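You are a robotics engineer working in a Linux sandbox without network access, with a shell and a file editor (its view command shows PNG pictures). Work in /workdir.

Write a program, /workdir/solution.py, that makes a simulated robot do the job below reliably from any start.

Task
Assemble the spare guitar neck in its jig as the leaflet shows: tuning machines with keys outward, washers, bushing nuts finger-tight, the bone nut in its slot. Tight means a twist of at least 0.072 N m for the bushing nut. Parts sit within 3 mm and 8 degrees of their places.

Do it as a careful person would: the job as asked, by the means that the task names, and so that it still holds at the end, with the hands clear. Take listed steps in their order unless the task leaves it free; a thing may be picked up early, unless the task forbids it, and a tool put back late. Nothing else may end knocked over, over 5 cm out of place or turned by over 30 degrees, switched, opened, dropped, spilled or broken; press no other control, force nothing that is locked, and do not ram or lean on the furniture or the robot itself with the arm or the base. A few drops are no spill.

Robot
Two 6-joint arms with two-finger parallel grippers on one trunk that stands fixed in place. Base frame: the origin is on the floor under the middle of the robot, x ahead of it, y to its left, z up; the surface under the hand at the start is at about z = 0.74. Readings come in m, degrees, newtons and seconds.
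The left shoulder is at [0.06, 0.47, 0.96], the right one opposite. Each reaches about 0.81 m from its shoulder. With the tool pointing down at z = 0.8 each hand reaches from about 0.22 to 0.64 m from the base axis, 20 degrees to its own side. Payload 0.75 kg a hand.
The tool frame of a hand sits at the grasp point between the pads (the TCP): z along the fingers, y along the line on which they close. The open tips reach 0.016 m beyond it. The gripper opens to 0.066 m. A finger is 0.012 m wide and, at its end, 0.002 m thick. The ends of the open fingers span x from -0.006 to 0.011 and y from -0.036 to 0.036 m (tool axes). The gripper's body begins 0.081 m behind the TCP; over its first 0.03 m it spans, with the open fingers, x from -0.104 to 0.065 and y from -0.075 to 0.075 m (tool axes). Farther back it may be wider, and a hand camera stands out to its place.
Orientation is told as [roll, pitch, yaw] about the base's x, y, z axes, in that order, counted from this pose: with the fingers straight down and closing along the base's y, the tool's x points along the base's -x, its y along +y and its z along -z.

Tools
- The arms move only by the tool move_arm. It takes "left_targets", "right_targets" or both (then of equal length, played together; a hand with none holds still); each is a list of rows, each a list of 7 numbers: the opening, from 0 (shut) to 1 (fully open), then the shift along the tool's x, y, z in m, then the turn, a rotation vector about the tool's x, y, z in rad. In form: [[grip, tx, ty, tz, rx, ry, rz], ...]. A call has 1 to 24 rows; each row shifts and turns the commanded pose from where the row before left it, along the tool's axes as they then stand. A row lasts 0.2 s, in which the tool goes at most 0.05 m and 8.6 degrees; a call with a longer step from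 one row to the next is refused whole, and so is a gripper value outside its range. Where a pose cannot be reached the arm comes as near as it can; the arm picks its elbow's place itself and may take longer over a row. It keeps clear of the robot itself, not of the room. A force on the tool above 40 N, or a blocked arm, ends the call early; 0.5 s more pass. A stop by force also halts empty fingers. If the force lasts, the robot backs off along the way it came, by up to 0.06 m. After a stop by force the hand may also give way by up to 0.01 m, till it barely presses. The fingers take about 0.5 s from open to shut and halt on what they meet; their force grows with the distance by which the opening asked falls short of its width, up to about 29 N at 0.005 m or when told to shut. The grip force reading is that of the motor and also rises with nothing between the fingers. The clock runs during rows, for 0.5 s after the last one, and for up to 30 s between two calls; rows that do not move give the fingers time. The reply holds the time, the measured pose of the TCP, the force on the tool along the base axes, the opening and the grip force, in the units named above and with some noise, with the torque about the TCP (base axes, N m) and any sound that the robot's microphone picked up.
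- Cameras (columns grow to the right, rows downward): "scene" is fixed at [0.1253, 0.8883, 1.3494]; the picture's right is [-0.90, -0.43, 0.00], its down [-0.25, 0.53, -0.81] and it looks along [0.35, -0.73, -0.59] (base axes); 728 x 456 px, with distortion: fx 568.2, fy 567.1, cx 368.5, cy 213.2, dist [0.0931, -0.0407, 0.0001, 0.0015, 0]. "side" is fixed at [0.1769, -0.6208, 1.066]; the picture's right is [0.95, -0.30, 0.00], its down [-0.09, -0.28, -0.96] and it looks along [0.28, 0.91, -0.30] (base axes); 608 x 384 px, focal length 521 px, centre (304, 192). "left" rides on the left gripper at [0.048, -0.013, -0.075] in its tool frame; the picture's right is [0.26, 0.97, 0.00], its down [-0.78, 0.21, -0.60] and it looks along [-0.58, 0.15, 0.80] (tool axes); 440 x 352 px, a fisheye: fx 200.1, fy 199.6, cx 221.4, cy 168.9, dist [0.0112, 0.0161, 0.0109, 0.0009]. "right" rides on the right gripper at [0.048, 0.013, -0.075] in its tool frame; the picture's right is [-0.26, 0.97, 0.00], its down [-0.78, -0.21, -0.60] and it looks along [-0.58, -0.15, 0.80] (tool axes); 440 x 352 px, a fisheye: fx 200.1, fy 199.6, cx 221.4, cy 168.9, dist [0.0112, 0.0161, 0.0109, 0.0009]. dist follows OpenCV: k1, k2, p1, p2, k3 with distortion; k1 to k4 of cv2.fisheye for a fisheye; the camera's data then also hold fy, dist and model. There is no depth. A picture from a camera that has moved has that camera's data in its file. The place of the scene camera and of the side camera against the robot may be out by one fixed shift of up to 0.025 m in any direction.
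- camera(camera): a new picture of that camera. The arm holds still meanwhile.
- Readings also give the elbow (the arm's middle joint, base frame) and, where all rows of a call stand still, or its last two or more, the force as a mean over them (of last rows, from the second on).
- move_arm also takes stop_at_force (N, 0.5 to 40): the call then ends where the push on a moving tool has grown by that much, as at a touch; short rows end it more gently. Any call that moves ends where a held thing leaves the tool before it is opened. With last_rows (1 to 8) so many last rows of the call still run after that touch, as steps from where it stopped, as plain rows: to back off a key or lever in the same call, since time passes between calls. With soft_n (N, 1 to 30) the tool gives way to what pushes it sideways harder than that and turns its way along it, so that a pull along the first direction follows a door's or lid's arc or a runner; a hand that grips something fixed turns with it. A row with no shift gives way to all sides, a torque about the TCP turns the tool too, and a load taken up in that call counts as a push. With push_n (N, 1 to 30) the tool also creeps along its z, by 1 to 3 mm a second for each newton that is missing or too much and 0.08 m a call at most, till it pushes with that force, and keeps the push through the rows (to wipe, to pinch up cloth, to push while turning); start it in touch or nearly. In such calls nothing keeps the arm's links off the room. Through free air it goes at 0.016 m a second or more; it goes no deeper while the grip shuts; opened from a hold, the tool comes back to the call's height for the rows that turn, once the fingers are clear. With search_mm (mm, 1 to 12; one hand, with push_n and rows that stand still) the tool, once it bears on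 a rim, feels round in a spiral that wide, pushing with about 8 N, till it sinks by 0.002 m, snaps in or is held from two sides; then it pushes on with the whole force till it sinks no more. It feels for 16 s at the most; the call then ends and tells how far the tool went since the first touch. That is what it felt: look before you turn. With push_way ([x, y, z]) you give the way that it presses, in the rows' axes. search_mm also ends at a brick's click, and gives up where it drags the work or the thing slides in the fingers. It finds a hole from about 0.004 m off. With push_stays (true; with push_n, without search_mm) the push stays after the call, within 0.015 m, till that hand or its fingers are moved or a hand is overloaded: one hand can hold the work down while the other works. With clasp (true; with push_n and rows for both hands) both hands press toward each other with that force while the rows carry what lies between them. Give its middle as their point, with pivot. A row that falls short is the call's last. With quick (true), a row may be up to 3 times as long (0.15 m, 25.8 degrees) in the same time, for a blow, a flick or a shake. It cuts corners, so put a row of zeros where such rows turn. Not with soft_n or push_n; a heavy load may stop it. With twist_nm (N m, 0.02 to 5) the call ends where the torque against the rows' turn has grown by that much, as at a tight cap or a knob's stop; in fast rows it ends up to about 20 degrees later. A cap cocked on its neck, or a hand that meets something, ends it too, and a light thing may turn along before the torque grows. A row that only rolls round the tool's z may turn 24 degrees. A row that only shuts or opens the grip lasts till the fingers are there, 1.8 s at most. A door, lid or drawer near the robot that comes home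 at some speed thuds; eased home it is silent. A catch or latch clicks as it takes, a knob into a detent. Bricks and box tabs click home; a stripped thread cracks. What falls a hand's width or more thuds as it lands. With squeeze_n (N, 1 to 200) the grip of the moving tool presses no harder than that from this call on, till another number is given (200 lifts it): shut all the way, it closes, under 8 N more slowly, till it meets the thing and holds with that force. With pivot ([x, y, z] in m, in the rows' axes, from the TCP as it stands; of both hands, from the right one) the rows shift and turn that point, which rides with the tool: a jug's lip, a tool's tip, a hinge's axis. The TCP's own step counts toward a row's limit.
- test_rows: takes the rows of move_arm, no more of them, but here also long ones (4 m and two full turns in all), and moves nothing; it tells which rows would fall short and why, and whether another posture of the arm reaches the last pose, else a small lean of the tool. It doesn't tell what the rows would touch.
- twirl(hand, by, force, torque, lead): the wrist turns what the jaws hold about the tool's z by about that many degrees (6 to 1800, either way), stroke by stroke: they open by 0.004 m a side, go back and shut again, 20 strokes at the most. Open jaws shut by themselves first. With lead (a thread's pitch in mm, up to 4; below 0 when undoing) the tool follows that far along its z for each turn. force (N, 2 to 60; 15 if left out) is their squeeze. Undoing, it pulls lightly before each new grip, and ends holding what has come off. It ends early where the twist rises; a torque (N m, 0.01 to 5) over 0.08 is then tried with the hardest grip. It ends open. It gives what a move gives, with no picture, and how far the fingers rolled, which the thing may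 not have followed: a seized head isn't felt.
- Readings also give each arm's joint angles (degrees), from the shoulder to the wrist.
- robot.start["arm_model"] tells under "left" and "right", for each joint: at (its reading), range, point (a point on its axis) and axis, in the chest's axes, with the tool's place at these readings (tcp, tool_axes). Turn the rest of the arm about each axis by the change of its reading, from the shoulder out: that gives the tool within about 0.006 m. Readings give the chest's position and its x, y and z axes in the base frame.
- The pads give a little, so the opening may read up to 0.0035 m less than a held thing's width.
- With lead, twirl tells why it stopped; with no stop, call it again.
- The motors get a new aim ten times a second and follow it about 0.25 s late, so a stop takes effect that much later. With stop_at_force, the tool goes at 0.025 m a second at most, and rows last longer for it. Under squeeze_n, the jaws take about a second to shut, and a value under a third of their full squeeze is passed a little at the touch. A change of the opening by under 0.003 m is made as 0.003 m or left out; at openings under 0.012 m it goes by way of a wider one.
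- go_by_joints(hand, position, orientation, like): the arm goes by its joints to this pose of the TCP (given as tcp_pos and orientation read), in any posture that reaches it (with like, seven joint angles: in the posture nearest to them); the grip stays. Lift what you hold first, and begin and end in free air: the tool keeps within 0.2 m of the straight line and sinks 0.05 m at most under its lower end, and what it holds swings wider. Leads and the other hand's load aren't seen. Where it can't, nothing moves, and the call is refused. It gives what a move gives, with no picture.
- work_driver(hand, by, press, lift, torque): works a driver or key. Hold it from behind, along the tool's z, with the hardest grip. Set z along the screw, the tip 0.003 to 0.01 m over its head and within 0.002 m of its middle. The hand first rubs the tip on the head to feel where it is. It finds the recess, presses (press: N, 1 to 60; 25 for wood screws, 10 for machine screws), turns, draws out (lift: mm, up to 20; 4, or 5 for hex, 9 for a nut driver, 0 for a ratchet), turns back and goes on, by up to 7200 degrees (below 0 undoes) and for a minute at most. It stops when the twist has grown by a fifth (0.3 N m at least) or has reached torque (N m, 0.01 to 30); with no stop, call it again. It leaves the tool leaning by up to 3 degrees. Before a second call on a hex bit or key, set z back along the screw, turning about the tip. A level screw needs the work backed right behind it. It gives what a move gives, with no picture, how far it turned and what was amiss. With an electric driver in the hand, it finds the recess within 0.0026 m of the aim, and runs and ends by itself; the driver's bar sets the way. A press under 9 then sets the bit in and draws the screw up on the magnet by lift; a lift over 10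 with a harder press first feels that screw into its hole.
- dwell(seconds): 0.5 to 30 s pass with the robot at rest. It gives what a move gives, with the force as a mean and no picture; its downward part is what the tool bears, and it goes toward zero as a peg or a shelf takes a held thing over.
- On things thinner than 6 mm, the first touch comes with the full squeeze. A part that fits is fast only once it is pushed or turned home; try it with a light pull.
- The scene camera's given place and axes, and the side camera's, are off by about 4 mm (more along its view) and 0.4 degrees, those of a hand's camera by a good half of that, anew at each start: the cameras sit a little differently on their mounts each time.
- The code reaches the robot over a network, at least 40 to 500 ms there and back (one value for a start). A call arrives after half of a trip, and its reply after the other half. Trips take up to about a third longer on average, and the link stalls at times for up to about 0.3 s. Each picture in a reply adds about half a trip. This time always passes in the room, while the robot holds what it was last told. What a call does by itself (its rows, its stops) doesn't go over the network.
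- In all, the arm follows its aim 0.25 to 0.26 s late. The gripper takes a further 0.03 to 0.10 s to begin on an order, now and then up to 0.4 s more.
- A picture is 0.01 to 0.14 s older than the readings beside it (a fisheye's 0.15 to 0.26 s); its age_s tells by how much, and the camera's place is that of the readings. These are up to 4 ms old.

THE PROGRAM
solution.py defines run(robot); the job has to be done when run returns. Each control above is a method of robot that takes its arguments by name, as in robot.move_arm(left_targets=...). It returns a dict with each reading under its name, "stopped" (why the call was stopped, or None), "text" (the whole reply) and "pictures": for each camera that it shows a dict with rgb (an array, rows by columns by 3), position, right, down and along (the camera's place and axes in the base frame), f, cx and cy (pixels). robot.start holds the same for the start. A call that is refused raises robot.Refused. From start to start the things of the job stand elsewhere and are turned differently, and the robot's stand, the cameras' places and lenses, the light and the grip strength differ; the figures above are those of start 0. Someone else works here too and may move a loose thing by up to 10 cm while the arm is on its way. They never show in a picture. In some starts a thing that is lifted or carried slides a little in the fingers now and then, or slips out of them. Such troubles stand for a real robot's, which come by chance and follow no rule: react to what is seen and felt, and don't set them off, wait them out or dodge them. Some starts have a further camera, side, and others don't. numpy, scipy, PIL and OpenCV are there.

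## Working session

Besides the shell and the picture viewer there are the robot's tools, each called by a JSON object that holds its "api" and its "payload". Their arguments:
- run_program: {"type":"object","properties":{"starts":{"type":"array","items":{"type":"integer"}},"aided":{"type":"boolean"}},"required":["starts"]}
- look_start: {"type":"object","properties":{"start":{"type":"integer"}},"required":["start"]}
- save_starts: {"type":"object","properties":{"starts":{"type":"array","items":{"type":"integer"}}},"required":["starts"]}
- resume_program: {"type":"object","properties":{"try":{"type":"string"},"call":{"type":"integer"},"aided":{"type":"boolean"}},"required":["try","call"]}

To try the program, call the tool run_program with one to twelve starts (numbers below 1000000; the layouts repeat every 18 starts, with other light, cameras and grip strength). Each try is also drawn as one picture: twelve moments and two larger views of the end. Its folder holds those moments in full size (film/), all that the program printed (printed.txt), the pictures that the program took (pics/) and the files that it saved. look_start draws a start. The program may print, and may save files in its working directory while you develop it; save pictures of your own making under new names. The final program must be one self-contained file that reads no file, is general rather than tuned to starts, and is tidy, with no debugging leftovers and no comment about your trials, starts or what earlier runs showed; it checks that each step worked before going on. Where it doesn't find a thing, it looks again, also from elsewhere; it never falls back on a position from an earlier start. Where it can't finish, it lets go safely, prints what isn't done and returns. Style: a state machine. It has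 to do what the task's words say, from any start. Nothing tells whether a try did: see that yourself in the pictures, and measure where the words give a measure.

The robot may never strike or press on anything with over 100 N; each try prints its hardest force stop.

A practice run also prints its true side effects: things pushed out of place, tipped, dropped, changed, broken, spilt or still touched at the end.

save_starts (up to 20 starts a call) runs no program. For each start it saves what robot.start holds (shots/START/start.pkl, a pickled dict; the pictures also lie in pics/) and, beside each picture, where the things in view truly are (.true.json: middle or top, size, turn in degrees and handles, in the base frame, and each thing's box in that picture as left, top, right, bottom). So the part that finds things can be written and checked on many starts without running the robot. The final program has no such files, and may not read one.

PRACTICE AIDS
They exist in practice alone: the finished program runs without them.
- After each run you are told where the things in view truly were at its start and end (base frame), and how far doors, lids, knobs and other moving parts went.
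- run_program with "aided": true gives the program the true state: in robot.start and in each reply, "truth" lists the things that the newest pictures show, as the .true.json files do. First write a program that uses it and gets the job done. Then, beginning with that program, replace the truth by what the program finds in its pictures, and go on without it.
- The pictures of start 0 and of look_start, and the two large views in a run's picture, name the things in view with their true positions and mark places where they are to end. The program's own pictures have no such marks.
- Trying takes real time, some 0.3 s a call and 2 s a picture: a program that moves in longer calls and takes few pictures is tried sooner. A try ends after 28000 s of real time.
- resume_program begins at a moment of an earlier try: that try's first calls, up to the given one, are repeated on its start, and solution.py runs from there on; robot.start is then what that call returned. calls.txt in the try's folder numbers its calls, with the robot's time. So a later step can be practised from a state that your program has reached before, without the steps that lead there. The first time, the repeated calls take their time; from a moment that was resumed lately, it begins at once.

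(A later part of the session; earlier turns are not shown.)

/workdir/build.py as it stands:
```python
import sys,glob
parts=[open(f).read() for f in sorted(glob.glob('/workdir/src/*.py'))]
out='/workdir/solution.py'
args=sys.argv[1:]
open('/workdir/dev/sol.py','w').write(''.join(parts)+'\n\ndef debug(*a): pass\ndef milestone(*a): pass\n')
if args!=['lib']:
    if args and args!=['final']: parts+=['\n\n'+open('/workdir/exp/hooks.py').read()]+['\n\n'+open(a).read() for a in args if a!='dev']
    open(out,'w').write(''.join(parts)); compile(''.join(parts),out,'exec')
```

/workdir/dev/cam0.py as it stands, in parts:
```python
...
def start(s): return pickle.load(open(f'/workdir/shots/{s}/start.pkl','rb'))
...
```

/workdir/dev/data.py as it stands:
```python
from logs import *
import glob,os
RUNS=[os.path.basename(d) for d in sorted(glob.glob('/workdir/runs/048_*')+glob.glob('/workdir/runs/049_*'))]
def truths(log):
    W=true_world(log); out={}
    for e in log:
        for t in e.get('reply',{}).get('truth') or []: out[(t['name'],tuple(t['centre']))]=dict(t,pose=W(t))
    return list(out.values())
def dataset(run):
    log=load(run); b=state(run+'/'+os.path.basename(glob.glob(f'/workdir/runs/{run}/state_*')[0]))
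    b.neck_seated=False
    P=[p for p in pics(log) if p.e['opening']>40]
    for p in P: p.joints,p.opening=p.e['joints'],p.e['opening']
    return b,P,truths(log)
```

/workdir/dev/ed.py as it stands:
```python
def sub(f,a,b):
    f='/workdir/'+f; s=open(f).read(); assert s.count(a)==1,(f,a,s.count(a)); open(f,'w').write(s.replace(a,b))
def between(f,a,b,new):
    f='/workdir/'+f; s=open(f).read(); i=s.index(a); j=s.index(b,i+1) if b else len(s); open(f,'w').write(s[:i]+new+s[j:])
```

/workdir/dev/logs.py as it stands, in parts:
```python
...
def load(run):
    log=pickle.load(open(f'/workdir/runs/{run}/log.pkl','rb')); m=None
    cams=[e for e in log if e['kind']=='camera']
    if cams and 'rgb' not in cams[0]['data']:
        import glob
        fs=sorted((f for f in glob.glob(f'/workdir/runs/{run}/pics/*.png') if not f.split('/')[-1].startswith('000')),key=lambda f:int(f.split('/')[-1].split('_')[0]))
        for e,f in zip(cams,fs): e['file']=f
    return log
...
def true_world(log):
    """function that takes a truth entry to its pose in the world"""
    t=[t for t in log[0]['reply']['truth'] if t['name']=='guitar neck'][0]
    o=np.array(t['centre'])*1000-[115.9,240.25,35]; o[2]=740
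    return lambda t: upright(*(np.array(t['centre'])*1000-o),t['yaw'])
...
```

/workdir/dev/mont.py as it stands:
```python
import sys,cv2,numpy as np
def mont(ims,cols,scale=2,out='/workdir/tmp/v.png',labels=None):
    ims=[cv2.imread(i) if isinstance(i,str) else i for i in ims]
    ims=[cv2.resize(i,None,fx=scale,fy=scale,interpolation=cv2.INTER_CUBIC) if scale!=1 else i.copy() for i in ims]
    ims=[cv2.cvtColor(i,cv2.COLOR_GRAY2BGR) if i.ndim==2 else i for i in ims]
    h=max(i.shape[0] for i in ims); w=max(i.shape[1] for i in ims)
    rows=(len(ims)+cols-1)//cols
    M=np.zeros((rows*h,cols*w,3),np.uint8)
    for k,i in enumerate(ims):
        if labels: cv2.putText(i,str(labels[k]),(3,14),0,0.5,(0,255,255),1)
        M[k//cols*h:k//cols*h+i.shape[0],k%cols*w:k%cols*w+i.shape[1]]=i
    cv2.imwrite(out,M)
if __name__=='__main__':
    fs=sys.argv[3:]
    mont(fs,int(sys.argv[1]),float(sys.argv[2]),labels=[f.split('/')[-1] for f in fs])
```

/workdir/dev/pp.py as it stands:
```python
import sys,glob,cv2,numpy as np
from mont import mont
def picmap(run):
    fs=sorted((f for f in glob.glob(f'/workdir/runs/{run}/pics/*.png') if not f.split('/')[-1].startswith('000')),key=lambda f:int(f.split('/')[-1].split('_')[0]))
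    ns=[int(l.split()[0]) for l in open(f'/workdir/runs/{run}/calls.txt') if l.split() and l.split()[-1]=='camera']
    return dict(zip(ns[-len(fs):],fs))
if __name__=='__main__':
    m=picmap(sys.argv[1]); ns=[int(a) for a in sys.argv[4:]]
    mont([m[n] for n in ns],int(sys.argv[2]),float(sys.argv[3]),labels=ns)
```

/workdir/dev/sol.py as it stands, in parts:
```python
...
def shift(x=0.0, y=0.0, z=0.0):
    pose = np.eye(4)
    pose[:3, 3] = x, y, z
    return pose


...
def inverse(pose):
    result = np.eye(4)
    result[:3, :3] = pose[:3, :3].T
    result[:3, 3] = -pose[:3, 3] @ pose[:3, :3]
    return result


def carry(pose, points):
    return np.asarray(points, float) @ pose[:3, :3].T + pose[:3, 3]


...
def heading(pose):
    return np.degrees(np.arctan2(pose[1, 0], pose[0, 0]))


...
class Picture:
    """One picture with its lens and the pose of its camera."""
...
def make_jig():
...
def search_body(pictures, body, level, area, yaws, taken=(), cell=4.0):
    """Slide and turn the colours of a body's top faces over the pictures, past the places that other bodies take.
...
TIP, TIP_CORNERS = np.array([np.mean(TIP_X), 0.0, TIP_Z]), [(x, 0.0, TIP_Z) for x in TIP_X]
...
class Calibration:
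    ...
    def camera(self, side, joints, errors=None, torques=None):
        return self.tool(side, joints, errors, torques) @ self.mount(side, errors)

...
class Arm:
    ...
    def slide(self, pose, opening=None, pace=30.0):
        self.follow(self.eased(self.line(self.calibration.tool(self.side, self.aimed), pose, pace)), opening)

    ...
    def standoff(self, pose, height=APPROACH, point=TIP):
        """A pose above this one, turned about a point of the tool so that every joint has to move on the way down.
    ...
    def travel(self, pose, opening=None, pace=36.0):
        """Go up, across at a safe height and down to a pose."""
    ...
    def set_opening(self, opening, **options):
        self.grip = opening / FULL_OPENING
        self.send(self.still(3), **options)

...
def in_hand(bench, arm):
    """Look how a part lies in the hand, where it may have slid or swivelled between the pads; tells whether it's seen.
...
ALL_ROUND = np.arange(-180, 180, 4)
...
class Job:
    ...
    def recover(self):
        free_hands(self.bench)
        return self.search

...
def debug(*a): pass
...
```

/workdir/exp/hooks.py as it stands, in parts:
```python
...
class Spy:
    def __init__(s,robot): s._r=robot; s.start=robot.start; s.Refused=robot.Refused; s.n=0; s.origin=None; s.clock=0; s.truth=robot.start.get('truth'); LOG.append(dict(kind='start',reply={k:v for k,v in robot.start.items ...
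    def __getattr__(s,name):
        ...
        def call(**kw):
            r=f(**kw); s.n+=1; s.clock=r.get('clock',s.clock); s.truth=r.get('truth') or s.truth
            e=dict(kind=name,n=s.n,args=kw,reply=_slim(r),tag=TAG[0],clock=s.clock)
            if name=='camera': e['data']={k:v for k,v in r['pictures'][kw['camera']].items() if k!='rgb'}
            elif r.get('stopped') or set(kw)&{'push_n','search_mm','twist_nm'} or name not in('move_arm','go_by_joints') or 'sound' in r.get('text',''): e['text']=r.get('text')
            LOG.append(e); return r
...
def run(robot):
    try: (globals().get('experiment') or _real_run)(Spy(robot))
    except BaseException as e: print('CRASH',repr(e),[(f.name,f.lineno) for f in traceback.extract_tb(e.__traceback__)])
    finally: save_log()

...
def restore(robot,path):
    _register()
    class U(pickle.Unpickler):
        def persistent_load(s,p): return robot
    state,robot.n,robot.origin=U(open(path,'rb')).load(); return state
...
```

```bash
cd /workdir && cat > dev/slips.py <<'EOF'
from logs import *
import sys,glob,os
for r in sys.argv[1:]:
  for d in sorted(glob.glob('/workdir/runs/'+r)):
    if not os.path.exists(d+'/log.pkl'): continue
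    log=load(os.path.basename(d)); dbg=[l.split(None,1) for l in open(d+'/debug.txt')]
    for i,e in enumerate(log):
        s=e.get('reply',{}).get('stopped')
        if s:
            f=[t.strip() for n,t in dbg if int(n)<e['n'] and t.startswith('fetch')]
            pk=[n for n,t in dbg if int(n)<e['n'] and t.startswith('picked')]
            k=[a for a in e['args'] if a.endswith('targets')]
            prev=[x for x in log[:i] if 'pose' in x and x['kind']!='camera'][-1]; nxt=[x for x in log[i:] if 'pose' in x and x['kind']!='camera'][0]
            print(os.path.basename(d),e['n'],'t=%.0f'%e['clock'],s[:60],'| rows',len(e['args'][k[0]]) if k else None,'| picked',pk[-1:],f[-1][:70] if f else '','| from',carry(prev['pose'],TIP).round(),'to',carry(nxt['pose'],TIP).round(),[l for l in (e.get('text') or '').split('\n') if 'sound' in l])
EOF
dev/py dev/slips.py '052_*'; dev/py dev/mont.py 2 1 runs/052_start1/pics/00[1-9]*scene.png runs/052_start2/pics/00[1-9]*scene.png; ls runs/052_start1/pics | head
```

```text
052_start11 167 t=368 stopped in row 5 (left hand): the held thing left the tool;  | rows 24 | picked ['164'] fetch tuning machine [-168.6  475.1    0. ] 0 (23.0, -40.0) left -16 [ | from [-167.  475.   22.] to [-114.  418.   85.] []
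052_start4 481 t=864 stopped in row 6 (left hand): the held thing left the tool;  | rows 14 | picked ['430'] fetch tuning machine [-22.8 -38.9  19.1] 8 (-23.0, -40.0) right 15 Non | from [-60.  -9. 129.] to [ 48. 261.  84.] []
052_start4 812 t=1480 stopped in row 6 (left hand): the held thing left the tool;  | rows 13 | picked ['809'] fetch washer [-132.   140.2    7.7] 0 (-23.0, 40.0) left 0 None | from [-132.  140.   23.] to [-70.  82.  82.] []
052_start4 840 t=1522 stopped in row 9 (left hand): the held thing left the tool;  | rows 18 | picked ['837'] fetch washer [-100.9  116.     7.7] 0 (-23.0, 40.0) left 0 None | from [-102.  116.   21.] to [-52.  69.  84.] []
052_start4 929 t=1656 stopped in row 5 (right hand): the held thing left the tool; | rows 5 | picked ['928'] fetch washer [-142.    35.9    7.7] 0 (-23.0, -40.0) right 0 None | from [-141.   36.    8.] to [-141.   36.   27.] []
052_start5 133 t=220 stopped in row 5 (right hand): the held thing left the tool; | rows 19 | picked ['130'] fetch tuning machine [-189.4  253.6    0. ] 0 (23.0, 40.0) right -16 N | from [-189.  254.   25.] to [-147.  226.   88.] []
052_start8 795 t=1275 stopped in row 3 (right hand): the held thing left the tool; | rows 3 | picked ['765'] fetch washer [-133.    34.7    7.7] 0 (23.0, -40.0) right 0 None | from [-133.   33.    8.] to [-133.   33.   10.] []
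052_start8 998 t=1540 stopped in row 4 (left hand): the held thing left the tool;  | rows 18 | picked ['978'] fetch bushing nut [ 69.5 371.7  -0. ] 0 (-23.0, 40.0) left 28 None | from [-22.  34.  59.] to [-21.  32.  60.] []
052_start8 1080 t=1620 stopped in row 7 (left hand): the held thing left the tool;  | rows 15 | picked ['1024'] fetch bushing nut [ 71.9 243.    0. ] 0 (-23.0, 0.0) left 36 None | from [-22.  -1.  55.] to [-24.  -4.  59.] []
000_left.json
000_left.png
000_right.json
000_right.png
000_scene.json
000_scene.png
000_side.json
000_side.png
006_scene.json
006_scene.png
```

View /workdir/tmp/v.png

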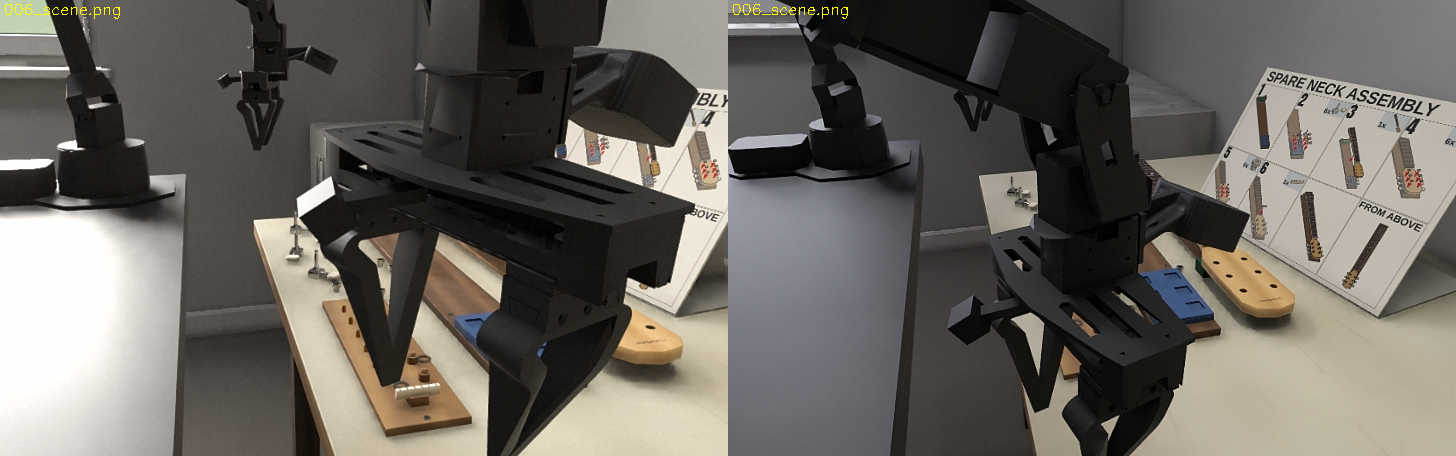

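```bash
cd /workdir && grep -h " jig " runs/05[0-2]_*/debug.txt | awk '{print $3}' | paste -sd' '; cat > tmp/j.py <<'EOF'
from logs import *
import glob,json,os
cv2.setNumThreads(2)
for d in sorted(glob.glob('shots/*'),key=lambda d:int(d.split('/')[1])):
    s=pickle.load(open(d+'/start.pkl','rb')); n=int(d.split('/')[1])%18
    o=np.array([517.1,-25.25])+({5:(-100,-100),8:(-50,-100),13:(-50,-100),16:(-50,-100)}.get(n,(0,0)))
    out=[]
    for cams in (['scene'],['scene','side','left','right']):
        P=[Picture(s['pictures'][c]) for c in cams if c in s['pictures']]
        for p in P: p.pose=shift(z=-740)@p.pose
        sc,pose=search_body(P,make_jig(),0.0,(100,900,-500,700),ALL_ROUND)
        out.append('%3d %s %4.0f'%(100*sc,(pose[:2,3]-o).round(),heading(pose)))
    print(d,np.array(s['pictures']['scene']['position']).round(2),'side' in s['pictures'],*out,sep=' | ',flush=True)
EOF
dev/py tmp/j.py
```

```text
58 63 58 50 58 63 58 50 35 63 62 57 66 35 61 65 51 46
shots/0 | [0.13 0.89 1.35] | True |  70 [  7. -10.]    0 |  63 [  7. -10.]    0
shots/1 | [ 0.2  -0.61  1.09] | True |  58 [15. 14.]    0 |  52 [ 1. -6.]    0
shots/2 | [ 0.26 -0.62  1.18] | True |  56 [13. 14.]    0 |  64 [ 7. 10.]    0
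shots/3 | [ 0.36 -0.66  1.08] | True |  60 [ 9. 10.]    0 |  64 [3. 2.]    0
shots/4 | [-0.14 -0.36  1.17] | True |  64 [15.  2.]    1 |  66 [13. -2.]    0
shots/5 | [ 0.09 -0.65  1.23] | True |  63 [15. 10.]    0 |  52 [13.  6.]    0
shots/6 | [0.12 0.26 1.73] | True |  41 [ 5. -6.]    0 |  60 [ -1. -14.]    0
shots/7 | [ 0.02 -0.23  1.53] | True |  55 [17.  6.]    0 |  62 [11. -2.]    0
shots/8 | [ 0.1  -0.63  1.23] | True |  64 [ 5. 18.]    0 |  63 [3. 2.]    0
shots/9 | [-0.1  -0.43  1.14] | True |  63 [ 9. -2.]    0 |  64 [ 3. -6.]    0
shots/10 | [ 0.14 -0.64  1.07] | True |  64 [11. 22.]    0 |  58 [1. 2.]   -0
shots/11 | [-0.19 -0.43  1.12] | True |  62 [ 3. 10.]    1 |  64 [3. 2.]    1
shots/12 | [-0.21 -0.32  1.08] | True |  62 [29. 22.]    0 |  57 [13. 22.]    0
shots/13 | [ 0.1  -0.75  1.08] | True |  57 [-1. 22.]    0 |  56 [-5. 18.]   -0
shots/14 | [0.27 0.85 1.48] | True |  51 [ 3. -6.]   -1 |  56 [5. 2.]   -0
shots/15 | [-0.2  -0.23  1.2 ] | True |  69 [23. 18.]    1 |  58 [16. 14.]    2
shots/16 | [ 0.15 -0.67  1.18] | True |  69 [ 5. -2.]    0 |  63 [-7. -2.]   -1
shots/17 | [0.58 0.17 1.78] | True |  61 [3. 2.]    0 |  59 [  7. -10.]    0
shots/18 | [0.16 0.82 1.47] | True |  64 [  3. -18.]    0 |  58 [ -9. -14.]   -1
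shots/23 | [ 0.63 -0.65  1.13] | True |  49 [-5. 14.]    0 |  56 [3. 2.]    0
shots/29 | [ 0.12 -0.6   1.26] | True |  66 [ 3. 10.]    0 |  64 [3. 6.]    0
shots/36 | [ 0.13 -0.61  1.05] | True |  62 [11. 14.]    1 |  63 [-1. -2.]    0
shots/41 | [ 0.51 -0.51  1.48] | True |  67 [ 3. 10.]    0 |  68 [3. 6.]    0
shots/1013 | [ 0.23 -0.71  1.08] | True |  58 [ 3. 18.]    0 |  51 [-15.  14.]   -0
```

View /workdir/runs/052_start11/film.png

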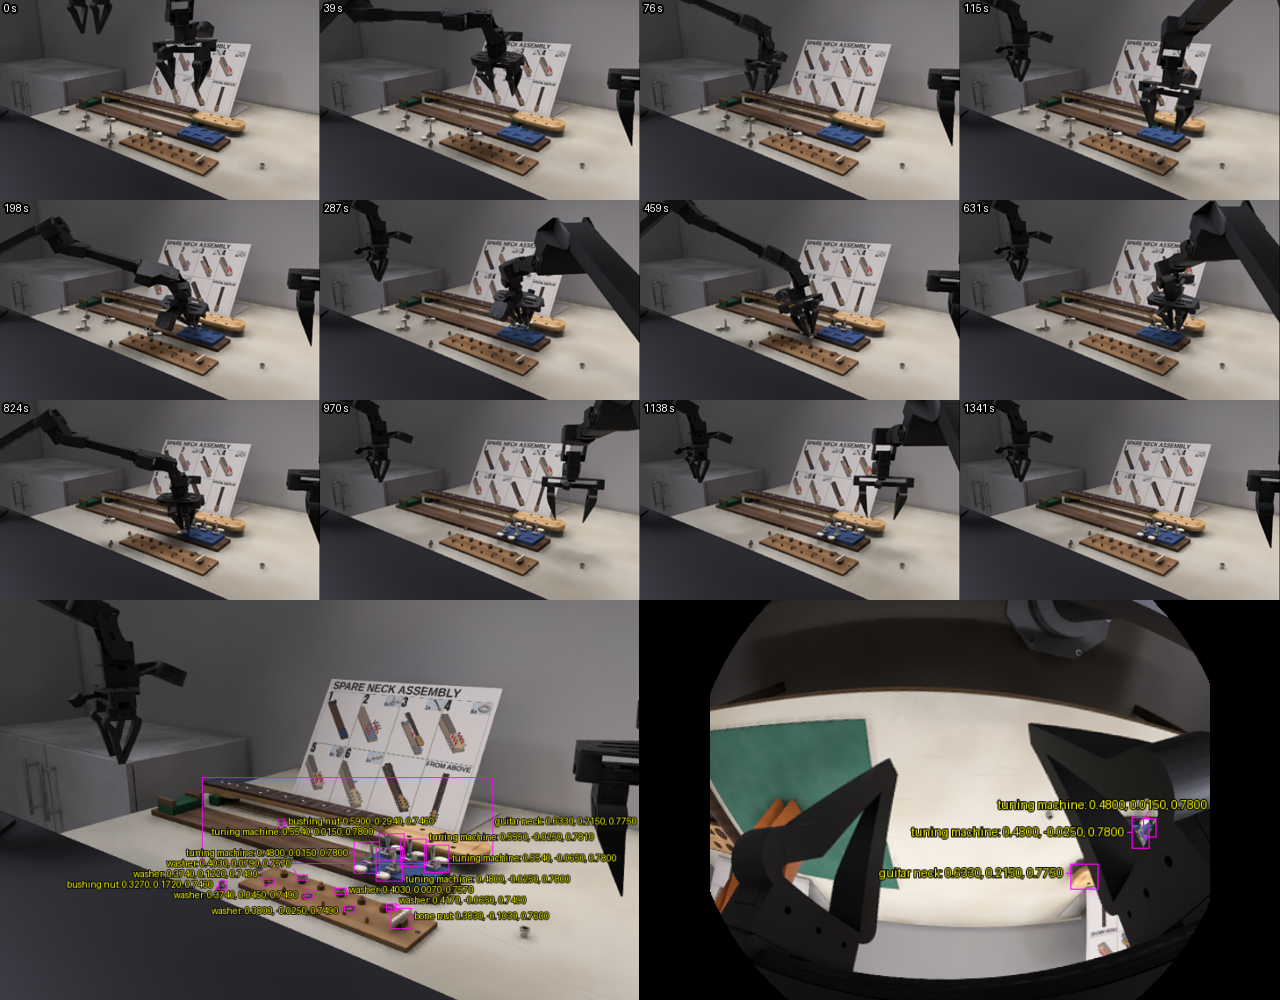

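```bash
cd /workdir && awk '$1>=142 && $1<=172' runs/052_start11/debug.txt | cut -c1-170; echo; awk '$1>=115 && $1<=137' runs/052_start5/debug.txt | cut -c1-170; cat > tmp/k.py <<'EOF'
from logs import *
import sys
log=load(sys.argv[1])
for e in log:
    if int(sys.argv[2])<=e.get('n',-1)<=int(sys.argv[3]):
        s=e.get('side') or 'left'; r=e['reply']
        print(e['n'],e['kind'],'t=%.1f'%e['clock'],s,[len(v) for k,v in e['args'].items() if k.endswith('targets')],carry(e.get('tool',e['pose']),TIP).round(1) if 'pose' in e else '',r.get(s+'_gripper_width'),r.get(s+'_gripper_force'),r.get(s+'_ft_force'),[l for l in (e.get('text') or '').split('\n') if 'sound' in l or 'stopped' in l])
EOF
dev/py tmp/k.py 052_start11 160 169; dev/py tmp/k.py 052_start5 126 135; dev/py dev/pp.py 052_start11 3 1 159 166 172
```

```text
142 sight tuning machine [-0.6  0.1 -0.6 -1.2  3.7 -0.5] 1.18
142 machine (23.0, 0.0) [-0.6  0.1 -0.6] 3.9 -0.5
142 == state (18, 'machines', 0) t=304
142 fetch tuning machine [-124.4  553.2   -0. ] 0 (23.0, -40.0) left -16 [-66.  68.]
146 sight tuning machine [-1.4 -0.4  0.  -0.  -0.  -1.5] 0.11
146 rivals []
146 TROUBLE machines Trouble('a tuning machine is not where it was')
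146 == state (18, 'recover', 1) t=324
151 == state (18, 'search', 1) t=332
155 found tuning machine [-168.6  475.1    0. ] 0 112
155 == state (18, 'orient', 1) t=337
155 fetch tuning machine [-168.6  475.1    0. ] 0 (23.0, -40.0) left -16 [-66.  68.]
157 sight tuning machine [ 1.1 -1.7  0.1 -0.   0.  -1.1] 0.81
159 sight tuning machine [-0.6  0.9 -0.1 -0.   0.   1. ] 0.74
163 landed [-0.5  0.   0.1]
164 picked [-0.3  0.4  0.1] 18.8
166 in hand [-0.7  0.1 -0.1 -0.   0.  -0. ] 86 97
168 TROUBLE machines Stopped('stopped in row 5 (left hand): the held thing left the tool; the commanded pose is now the measured one')
168 == state (18, 'recover', 2) t=369
172 == state (18, 'search', 2) t=375

115 in hand [  4.5  -0.1   1.1   0.  -22.2   0. ] 180 180
119 put down [-63.   95.1   0.6] 22 [ 0.4 -0.6 -1.9]
121 fetch tuning machine [-189.4  253.6    0. ] 0 (23.0, 40.0) right -16 None
123 sight tuning machine [-0.3 -1.8 -0.7  0.  -0.   1.4] 1.1
125 sight tuning machine [ 0.2 -0.3 -0.   0.   0.   1.2] 0.86
129 landed [0.2 0.1 0.7]
130 picked [-0.1 -0.3  0.6] 18.8
132 in hand [-0.3 -0.1 -0.   0.   0.   0. ] 96 98
134 TROUBLE machines Stopped('stopped in row 5 (right hand): the held thing left the tool; the commanded pose is now the measured one')
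134 == state (20, 'recover', 1) t=221
160 go_by_joints t=358.1 left [] [-169.6  474.2   13.6] 0.0378 0.0 [-6.6, -0.4, 2.2] []
161 move_arm t=359.1 left [1] [-169.3  474.2   13.3] 0.0378 0.0 [-6.0, -0.5, 3.7] []
162 go_by_joints t=360.2 left [] [-168.8  474.5    7. ] 0.0378 0.1 [-5.8, 0.3, 2.1] []
163 move_arm t=361.2 left [1] [-168.6  474.3    6.9] 0.0378 0.1 [-6.9, -0.6, 2.4] []
164 move_arm t=362.9 left [3] [-168.3  473.9    6.9] 0.0188 32.7 [-3.7, -1.0, 2.5] []
165 move_arm t=364.7 left [5] [-167.2  475.    21.8] 0.0188 32.7 [2.9, 0.3, -4.3] []
166 camera t=364.7 left [] [-167.  475.   22.] None None None []
167 move_arm t=367.9 left [24]  0.0 25.8 [2.4, -1.1, -0.7] ['stopped in row 5 (left hand): the held thing left the tool; the commanded pose is now the measured one']
168 go_by_joints t=368.9 left [] [-114.   418.1   85.1] 0.0 26.0 [-1.6, 0.8, -1.4] []
169 move_arm t=370.2 left [2] [-113.9  418.    85.2] 0.0 25.3 [-1.1, -0.1, -0.9] []
126 go_by_joints t=212.2 right [] [-188.3  251.3   14.7] 0.0384 0.0 [-3.4, -9.2, 2.0] []
127 move_arm t=213.1 right [1] [-189.1  251.8   14.7] 0.0384 0.0 [-2.1, -6.7, 2.0] []
128 go_by_joints t=214.0 right [] [-189.4  251.5    6.6] 0.0384 0.2 [-5.7, -16.4, 2.7] []
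129 move_arm t=214.8 right [1] [-189.3  251.7    6.7] 0.0384 0.1 [-6.6, -16.3, 2.8] []
130 move_arm t=216.3 right [3] [-189.2  251.7    6.6] 0.0188 33.3 [-4.9, -15.4, 2.3] []
131 move_arm t=218.0 right [5] [-188.5  253.9   24.6] 0.0188 33.1 [7.3, 19.0, -4.6] []
132 camera t=218.0 right [] [-188.3  253.7   24.8] None None None []
133 move_arm t=220.2 left [19]  0.0263 0.1 [-0.8, 0.4, -0.3] ['stopped in row 5 (right hand): the held thing left the tool; the commanded pose is now the measured one']
134 go_by_joints t=221.0 right [] [-147.1  225.7   88.3] 0.0 23.5 [-2.0, -1.0, -0.6] []
135 move_arm t=222.1 left [2] [-137.6  495.8  175.5] 0.0263 0.0 [0.4, -0.1, 0.1] []Traceback (most recent call last):
  File "/workdir/dev/pp.py", line 9, in <module>
    mont([m[n] for n in ns],int(sys.argv[2]),float(sys.argv[3]),labels=ns)
          ~^^^
KeyError: 172
```

```bash
cd /workdir && cat > tmp/e.py <<'EOF'
from ed import *
sub('exp/hooks.py',"s.n=0; s.origin=None;","s.n=0; s.upto=0; s.origin=None;")
sub('exp/hooks.py',"""            r=f(**kw); s.n+=1;""","""            if s.n<s.upto:
                e=s.old[s.n+1]; assert e['kind']==name,(s.n,name,e['kind']); r=dict(e['reply'],text=e.get('text') or '')
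                if name=='camera': r['pictures']={kw['camera']:dict(e['data'],rgb=cv2.imread(e['file'])[...,::-1])}
            else: r=f(**kw)
            s.n+=1;""")
sub('exp/hooks.py',"""            if name=='camera': e['data']={""","""            if name=='camera' and s.n<=s.upto: e['file']=s.old[s.n]['file']
            if name=='camera': e['data']={""")
open('/workdir/exp/hooks.py','a').write('''def replay(robot,run,upto):
    """The job of a run at its last saved state before a call; the calls up to that one are answered from the log."""
    import glob
    d='/workdir/runs/'+run; log=pickle.load(open(d+'/log.pkl','rb'))
    fs=sorted((f for f in glob.glob(d+'/pics/*.png') if not f.split('/')[-1].startswith('000')),key=lambda f:int(f.split('/')[-1].split('_')[0]))
    for e,f in zip([e for e in log if e['kind']=='camera' and 'file' not in e],fs): e['file']=f
    robot.old={e['n']:e for e in log if 'n' in e}; robot.upto=upto
    n=max(k for k in (int(f.split('_')[-1][:-4]) for f in glob.glob(d+'/state_*.pkl')) if k<=upto)
    return restore(robot,d+'/state_%d.pkl'%n)
def ticket():
    import os
    k=0
    while True:
        try: os.mkdir('/workdir/tmp/tickets/%d'%k); return k
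        except FileExistsError: k+=1
class Done(BaseException): pass
''')
sub('dev/logs.py',"for e,f in zip(cams,fs): e['file']=f","for e,f in zip([e for e in cams if 'file' not in e],fs): e['file']=f")
EOF
dev/py tmp/e.py; cat > exp/slip1.py <<'EOF'
def experiment(robot):
    job=replay(robot,'052_start11',166); k=ticket(); print('variant',k)
    def put(bench,arm,pose):
        if k==1: arm.set_opening(0,squeeze_n=8)
        try:
            if k==0: arm.travel(arm.standoff(pose@inverse(arm.held)))
            if k==1: arm.travel(arm.standoff(pose@inverse(arm.held)))
            if k==2:
                for i in range(8):
                    arm.slide(shift(z=8)@arm.pose); in_hand(bench,arm); print(carry(arm.pose,TIP),arm.opening,arm.held[:3,3])
        except Trouble as e: print(e,carry(arm.pose,TIP))
        for i in range(3):
            r=robot.camera(camera='scene'); print([(t['centre'],t.get('tilt')) for t in r['truth'] if t['name']=='tuning machine' and t['centre'][1]>0.35])
        raise Done
    globals()['put_down']=put
    try: job.run()
    except Done: pass
EOF
rm -rf tmp/tickets; mkdir tmp/tickets; python3 build.py exp/slip1.py
```

```text
(no output)
```

{"api": "resume_program", "payload": {"try": "052_start11", "call": 166, "aided": true}}

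```text
start 11: the program ran to its end; ended at 378 s after 5 calls; force stops 0; side effects: none; picture: runs/053_start11/film.png
truly, at the start (base frame, m): guitar neck middle [0.633, 0.215, 0.775], turned -90.0 degrees; tuning machine middle [0.408, 0.401, 0.76], turned 125.0 degrees; washer middle [0.374, 0.122, 0.749], turned -97.0 degrees; tuning machine middle [0.406, 0.533, 0.76], turned -68.0 degrees; washer middle [0.403, 0.079, 0.757], turned -90.0 degrees; tuning machine middle [0.453, 0.106, 0.76], turned -131.0 degrees; washer middle [0.374, 0.045, 0.749], turned -98.0 degrees; tuning machine middle [0.448, 0.315, 0.76], turned -88.0 degrees; washer middle [0.403, 0.007, 0.757], turned -90.0 degrees; tuning machine middle [0.342, 0.329, 0.76], turned 19.0 degrees; washer middle [0.38, -0.025, 0.749], turned -95.0 degrees; tuning machine middle [0.35, 0.212, 0.76], turned 92.0 degrees; washer middle [0.417, -0.065, 0.749], turned -86.0 degrees; bone nut middle [0.383, -0.103, 0.76], turned -90.0 degrees; bushing nut middle [0.59, 0.294, 0.746], turned -108.0 degrees; bushing nut middle [0.327, 0.172, 0.746], turned 99.0 degrees
truly, at the end (base frame, m): guitar neck middle [0.633, 0.215, 0.775], turned -90.0 degrees; tuning machine middle [0.408, 0.401, 0.76], turned 125.0 degrees; washer middle [0.374, 0.122, 0.749], turned -97.0 degrees; tuning machine middle [0.31, 0.44, 0.76], turned 33.0 degrees; washer middle [0.403, 0.079, 0.757], turned -90.0 degrees; tuning machine middle [0.555, -0.025, 0.781], turned -90.0 degrees; washer middle [0.374, 0.045, 0.749], turned -98.0 degrees; tuning machine middle [0.448, 0.315, 0.76], turned -88.0 degrees; washer middle [0.403, 0.007, 0.757], turned -90.0 degrees; tuning machine middle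 [0.342, 0.329, 0.76], turned 19.0 degrees; washer middle [0.38, -0.025, 0.749], turned -95.0 degrees; tuning machine middle [0.554, 0.015, 0.78], turned -90.0 degrees; washer middle [0.417, -0.065, 0.749], turned -86.0 degrees; bone nut middle [0.383, -0.103, 0.76], turned -90.0 degrees; bushing nut middle [0.59, 0.294, 0.746], turned -108.0 degrees; bushing nut middle [0.327, 0.172, 0.746], turned 99.0 degrees
variant 0
stopped in row 5 (left hand): the held thing left the tool; the commanded pose is now the measured one [-114.03  418.16   85.01]
[([0.408, 0.401, 0.76], 0), ([0.31, 0.44, 0.76], 0)]
[([0.408, 0.401, 0.76], 0), ([0.31, 0.44, 0.76], 0)]
[([0.408, 0.401, 0.76], 0), ([0.31, 0.44, 0.76], 0)]
```

{"api": "resume_program", "payload": {"try": "052_start11", "call": 166, "aided": true}}

```text
start 11: the program ran to its end; ended at 378 s after 6 calls; force stops 0; side effects: nk tuner1 on the floor; picture: runs/054_start11/film.png
truly, at the start (base frame, m): guitar neck middle [0.633, 0.215, 0.775], turned -90.0 degrees; tuning machine middle [0.408, 0.401, 0.76], turned 125.0 degrees; washer middle [0.374, 0.122, 0.749], turned -97.0 degrees; tuning machine middle [0.406, 0.533, 0.76], turned -68.0 degrees; washer middle [0.403, 0.079, 0.757], turned -90.0 degrees; tuning machine middle [0.453, 0.106, 0.76], turned -131.0 degrees; washer middle [0.374, 0.045, 0.749], turned -98.0 degrees; tuning machine middle [0.448, 0.315, 0.76], turned -88.0 degrees; washer middle [0.403, 0.007, 0.757], turned -90.0 degrees; tuning machine middle [0.342, 0.329, 0.76], turned 19.0 degrees; washer middle [0.38, -0.025, 0.749], turned -95.0 degrees; tuning machine middle [0.35, 0.212, 0.76], turned 92.0 degrees; washer middle [0.417, -0.065, 0.749],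 turned -86.0 degrees; bone nut middle [0.383, -0.103, 0.76], turned -90.0 degrees; bushing nut middle [0.59, 0.294, 0.746], turned -108.0 degrees; bushing nut middle [0.327, 0.172, 0.746], turned 99.0 degrees
truly, at the end (base frame, m): guitar neck middle [0.633, 0.215, 0.775], turned -90.0 degrees; tuning machine middle [0.408, 0.401, 0.76], turned 125.0 degrees; washer middle [0.374, 0.122, 0.749], turned -97.0 degrees; tuning machine middle [-0.017, 0.422, 0.008], turned 57.0 degrees; washer middle [0.403, 0.079, 0.757], turned -90.0 degrees; tuning machine middle [0.555, -0.025, 0.781], turned -90.0 degrees; washer middle [0.374, 0.045, 0.749], turned -98.0 degrees; tuning machine middle [0.448, 0.315, 0.76], turned -88.0 degrees; washer middle [0.403, 0.007, 0.757], turned -90.0 degrees; tuning machine middle [0.342, 0.329, 0.76], turned 19.0 degrees; washer middle [0.38, -0.025, 0.749], turned -95.0 degrees; tuning machine middle [0.554, 0.015, 0.78], turned -90.0 degrees; washer middle [0.417, -0.065, 0.749], turned -86.0 degrees; bone nut middle [0.383, -0.103, 0.76], turned -90.0 degrees; bushing nut middle [0.59, 0.294, 0.746], turned -108.0 degrees; bushing nut middle [0.327, 0.172, 0.746], turned 99.0 degrees
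variant 1
stopped in row 6 (left hand): the held thing left the tool; the commanded pose is now the measured one [-102.47  399.68   87.37]
[([0.408, 0.401, 0.76], 0), ([-0.017, 0.422, 0.008], 104)]
[([0.408, 0.401, 0.76], 0), ([-0.017, 0.422, 0.008], 104)]
[([0.408, 0.401, 0.76], 0), ([-0.017, 0.422, 0.008], 104)]
```

{"api": "resume_program", "payload": {"try": "052_start11", "call": 166, "aided": true}}

```text
start 11: the program ran to its end; ended at 387 s after 13 calls; force stops 0; side effects: none; picture: runs/055_start11/film.png
truly, at the start (base frame, m): guitar neck middle [0.633, 0.215, 0.775], turned -90.0 degrees; tuning machine middle [0.408, 0.401, 0.76], turned 125.0 degrees; washer middle [0.374, 0.122, 0.749], turned -97.0 degrees; tuning machine middle [0.406, 0.533, 0.76], turned -68.0 degrees; washer middle [0.403, 0.079, 0.757], turned -90.0 degrees; tuning machine middle [0.453, 0.106, 0.76], turned -131.0 degrees; washer middle [0.374, 0.045, 0.749], turned -98.0 degrees; tuning machine middle [0.448, 0.315, 0.76], turned -88.0 degrees; washer middle [0.403, 0.007, 0.757], turned -90.0 degrees; tuning machine middle [0.342, 0.329, 0.76], turned 19.0 degrees; washer middle [0.38, -0.025, 0.749], turned -95.0 degrees; tuning machine middle [0.35, 0.212, 0.76], turned 92.0 degrees; washer middle [0.417, -0.065, 0.749], turned -86.0 degrees; bone nut middle [0.383, -0.103, 0.76], turned -90.0 degrees; bushing nut middle [0.59, 0.294, 0.746], turned -108.0 degrees; bushing nut middle [0.327, 0.172, 0.746], turned 99.0 degrees
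truly, at the end (base frame, m): guitar neck middle [0.633, 0.215, 0.775], turned -90.0 degrees; tuning machine middle [0.408, 0.401, 0.76], turned 125.0 degrees; washer middle [0.374, 0.122, 0.749], turned -97.0 degrees; tuning machine middle [0.344, 0.45, 0.76], turned -138.0 degrees; washer middle [0.403, 0.079, 0.757], turned -90.0 degrees; tuning machine middle [0.555, -0.025, 0.781], turned -90.0 degrees; washer middle [0.374, 0.045, 0.749], turned -98.0 degrees; tuning machine middle [0.448, 0.315, 0.76], turned -88.0 degrees; washer middle [0.403, 0.007, 0.757], turned -90.0 degrees; tuning machine middle [0.342, 0.329, 0.76], turned 19.0 degrees; washer middle [0.38, -0.025, 0.749], turned -95.0 degrees; tuning machine middle [0.554, 0.015, 0.78], turned -90.0 degrees; washer middle [0.417, -0.065, 0.749], turned -86.0 degrees; bone nut middle [0.383, -0.103, 0.76], turned -90.0 degrees; bushing nut middle [0.59, 0.294, 0.746], turned -108.0 degrees; bushing nut middle [0.327, 0.172, 0.746], turned 99.0 degrees
variant 2
[-167.07  474.6    29.29] 18.8 [ 2.05  0.01 22.74]
[-166.96  474.44   37.41] 18.8 [ 2.12  0.   22.77]
[-167.06  474.12   45.69] 18.8 [ 2.12  0.03 22.77]
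[-167.8   474.08   54.16] 18.8 [ 2.1   0.01 22.76]
stopped in row 5 (left hand): the held thing left the tool; the commanded pose is now the measured one [-168.72  473.82   63.47]
[([0.408, 0.401, 0.76], 0), ([0.344, 0.45, 0.76], 0)]
[([0.408, 0.401, 0.76], 0), ([0.344, 0.45, 0.76], 0)]
[([0.408, 0.401, 0.76], 0), ([0.344, 0.45, 0.76], 0)]
```

```bash
cd /workdir; cat runs/053_start11/calls.txt | tail -6; cat runs/053_start11/debug.txt; ls runs/053_start11 runs/053_start11/film
```

```text
166 365.1 s camera
167 374.9 s move_arm
168 375.9 s go_by_joints
169 376.3 s camera
170 376.8 s camera
171 377.3 s camera
0 fetch tuning machine [-168.6  475.1    0. ] 0 (23.0, -40.0) left -16 [-66.  68.]
157 sight tuning machine [ 1.1 -1.7  0.1 -0.   0.  -1.1] 0.81
159 sight tuning machine [-0.6  0.9 -0.1 -0.   0.   1. ] 0.74
163 landed [-0.5  0.   0.1]
164 picked [-0.3  0.4  0.1] 18.8
166 in hand [-0.7  0.1 -0.1 -0.   0.  -0. ] 86 97
runs/053_start11:
calls.txt
debug.txt
film
film.png
log.pkl
pics
printed.txt
solution.py

runs/053_start11/film:
00_0s.png
01_24s.png
02_53s.png
03_71s.png
04_95s.png
05_115s.png
06_176s.png
07_217s.png
08_269s.png
09_320s.png
10_376s.png
11_378s.png
```

```bash
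cd /workdir
awk '$1>=259 && $1<=400' runs/052_start13/debug.txt | grep -v sight | cut -c1-150; grep camera runs/052_start13/calls.txt | awk '$1>=285 && $1<=355{printf "%s ",$1}'
```

```text
259 machine (-23.0, 40.0) [-0.6  0.7 -0.1] 1.8 -2.2
259 == state (16, 'machines', 0) t=470
259 fetch tuning machine [-139.3  267.3    0. ] 0 (-23.0, 0.0) left 0 [-66. 116.]
269 landed [-0.3  0.6 -0.4]
270 picked [-0.   0.2 -0.4] 19.1
272 in hand [-0.3 -0.1 -0.1  0.  -0.  -0. ] 118 125
274 in hand [-0.1  0.2 -0.   0.  -0.  -0. ] 83 92
278 put down [-66.7 115.2  -0.9] 0 [-0.6 -0.8 -0.9]
280 fetch tuning machine [-66.6 115.2   0. ] 0 (-23.0, 0.0) right 20 None
295 landed [-0.2  0.2 -0.3]
296 picked [ 0.2  0.2 -0.7] 19.1
298 in hand [ 0.1  0.2 -0.1 -0.  -0.   0. ] 85 89
300 in hand [-0.1 -0.2  0.1  0.   0.   0. ] 122 122
307 seat [-3.6 -0.4  2.5] 0.5 0.1
310 in hand [  2.5  -0.1   1.    0.  -20.6   0. ] 94 94
317 seat [-4.4 -0.8  3.7] 1.2 -0.5
320 in hand [  3.5   0.2  -0.3   0.  -23.7   0. ] 103 103
327 seat [-3.6 -0.6  2.8] 1.3 -0.1
330 in hand [-0.  -0.2  0.8 -0.   0.   0. ] 37 33
337 seat [-4.1 -0.5  3.8] 1.4 -0.2
339 TROUBLE machines Trouble('a tuning machine does not go into its pocket')
339 == state (16, 'recover', 1) t=608
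344 in hand [  2.5   0.1   0.2   0.  -19.2   0. ] 83 83
348 put down [-65.  -79.8   6. ] 39 [ 0.4  0.3 -0.4]
350 == state (16, 'search', 1) t=629
350 fetch tuning machine [-65.4 -76.4   0. ] 0 (-23.0, 0.0) right 16 None
352 rivals []
352 TROUBLE machines Trouble('a tuning machine is not where it was')
352 == state (16, 'recover', 2) t=636
357 == state (16, 'search', 2) t=643
361 found tuning machine [-61.  -87.9   0. ] 0 112
361 == state (16, 'orient', 2) t=650
361 fetch tuning machine [-61.  -87.9   0. ] 0 (-23.0, 0.0) right 36 None
376 landed [0.3 0.3 0.3]
377 picked [ 0.3  0.1 -0.4] 19.0
379 in hand [ 0.1  0.  -0.2  0.   0.  -0. ] 93 94
382 in hand [-0.1 -0.2  0.2 -0.  -0.   0. ] 100 103
389 seat [-4.6 -0.5  3.2] 1.0 -0.3
392 in hand [  5.1   0.4  -1.2  -0.  -23.8   0. ] 107 107
399 seat [-3.5 -0.2  2.2] 1.1 -0.1
285 298 300 310 320 330 344 352 
```

```bash
cd /workdir && dev/py dev/pp.py 052_start13 3 1 285 300 310 320 330 344; ls runs/052_start13/film
```

```text
00_0s.png
01_37s.png
02_62s.png
03_98s.png
04_172s.png
05_222s.png
06_310s.png
07_386s.png
08_538s.png
09_748s.png
10_836s.png
11_951s.png
```

View /workdir/tmp/v.png

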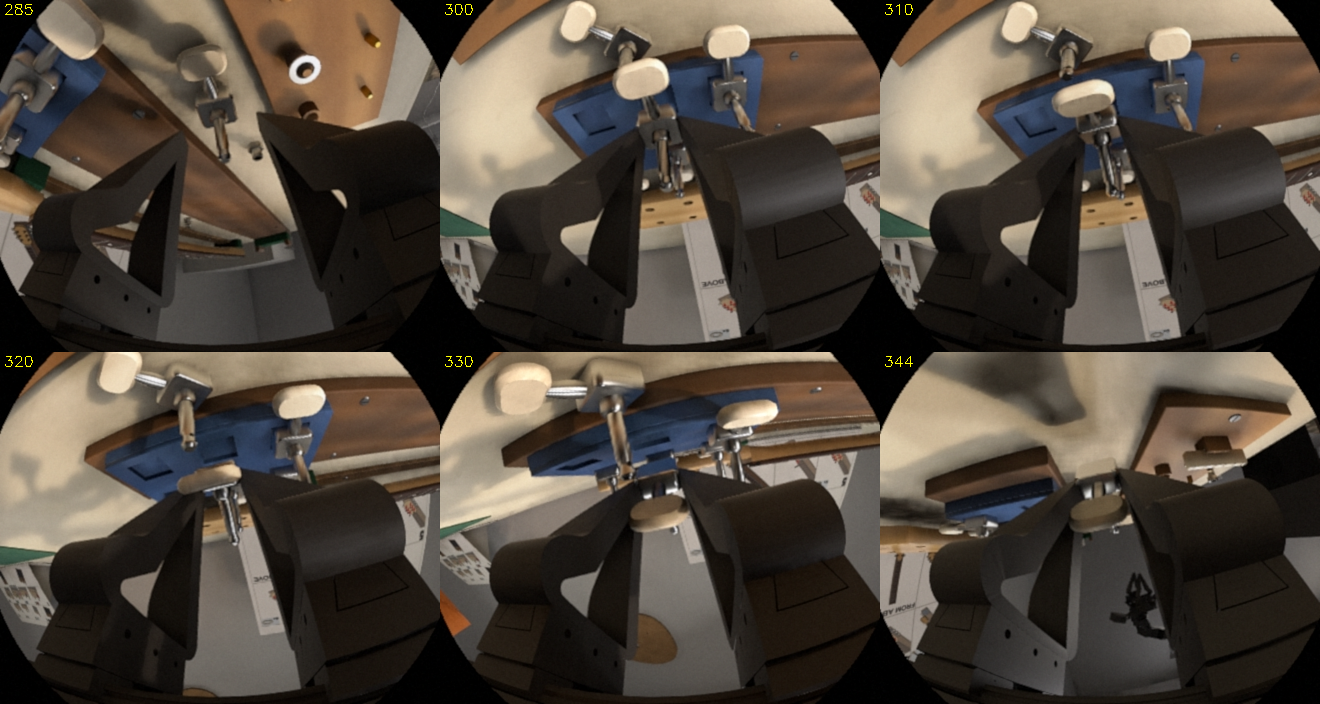

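```bash
cd /workdir && grep -E "found|fetch.*nut|TROUBLE|rivals|put down" runs/052_start14/debug.txt | grep -v "washer\|machine" | tail -42 | cut -c1-130; dev/py - <<'EOF'
from data import *
log=load('052_start14'); W=true_world(log); last={}
for e in log:
    T=[t for t in e.get('reply',{}).get('truth') or [] if 'bushing' in t['name']]
    for t in T:
        k=tuple(W(t)[:3,3].round())
        if k not in last: last[k]=1; print(e.get('n'),np.array(k),t.get('tilt'))
EOF
```

```text
66 found bushing nut [-113.  244.   -0.] 0 139
66 found bushing nut [-171.2 -176.7   -0. ] 0 139
66 found bushing nut [-140.8 -139.3   -0. ] 0 135
66 found bushing nut [-171.5  168.3    7.7] 0 121
66 found bushing nut [ 69.6 348.4  12. ] 180 117
66 found bone nut [-135.2  -77.8   15.3] 0 112
135 put down [-65.7  67.5  -0.2] 0 [ 0.3 -0.5 -0.2]
202 put down [-64.6 -75.6  -0.2] 0 [ 1.4  0.4 -0.2]
269 put down [-66.   66.8  -0.2] 0 [-0.1 -1.1 -0.2]
368 put down [-65.6  90.9  -0.1] 0 [ 0.4 -1.1 -0.1]
705 fetch bushing nut [-171.5  168.3    7.7] 0 (23.0, 40.0) left 24 None
707 rivals [(144, 0), (137, 180)]
748 fetch bushing nut [-113.  244.   -0.] 0 (-23.0, 40.0) left 16 None
750 rivals [(140, 0), (116, 180), (76, 90)]
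772 fetch bushing nut [-140.8 -139.3   -0. ] 0 (-23.0, 0.0) right 12 None
775 rivals [(141, 0), (127, 180)]
822 fetch bushing nut [-171.2 -176.7   -0. ] 0 (-23.0, -40.0) right 4 None
824 rivals [(173, 0), (118, 180), (85, 90)]
848 fetch aside bushing nut [ 69.6 348.4  12. ] 180 left -4 [-66. 356.] -4
851 rivals [(84, 0), (112, 180)]
868 put down [-66.2 354.8  12.4] 180 [-0.2 -1.2  0.4]
870 fetch aside bushing nut [-66.2 354.8  12. ] 180 left -36 [-115.  366.] 48
873 rivals [(148, 0), (142, 180)]
889 put down [-115.   364.8    6.7] 96 [ 0.3 -0.8 -1. ]
891 fetch aside bushing nut [-115.   364.8    5.2] 90 left -36 [-114.  357.] 48
894 rivals []
894 TROUBLE nuts Trouble('a bushing nut is not where it was')
903 found bushing nut [-82.2 176.    5.2] 90 89
903 found bushing nut [121.6 427.9  11.2] 90 83
903 TROUBLE nuts Trouble('a bushing nut cannot be moved from where it lies')
905 TROUBLE nuts Trouble('a bushing nut cannot be moved from where it lies')
907 TROUBLE nuts Trouble('a bushing nut cannot be moved from where it lies')
909 TROUBLE nuts Trouble('a bushing nut cannot be moved from where it lies')
None [ 70. 348.   6.] 180
None [-113.  244.    6.] 0
20 [180. 230.   6.] 0
56 [-171.  168.   14.] 0
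759 [-112.  244.    6.] 0
760 [-109.  244.   23.] 1
762 [-26.  40.  76.] 4
764 [-23.  41.  69.] 2
765 [-23.  40.  70.] 2
766 [-23.  40.  63.] 0
767 [-23.  40.  62.] 0
768 [-23.  40.  50.] 0
851 [23. 40. 50.] 0
861 [ 71. 348.  22.] 179
863 [-67. 356.  20.] 176
865 [-67. 355.  11.] 178
866 [-67. 355.  10.] 178
867 [-66. 354.   6.] 179
880 [-67. 354.   6.] 180
881 [-67. 355.  20.] 180
883 [-118.  357.   23.] 96
884 [-115.  358.   22.] 96
886 [-113.  357.   13.] 96
888 [-114.  357.    7.] 96
890 [-117.  358.    6.] 90
```

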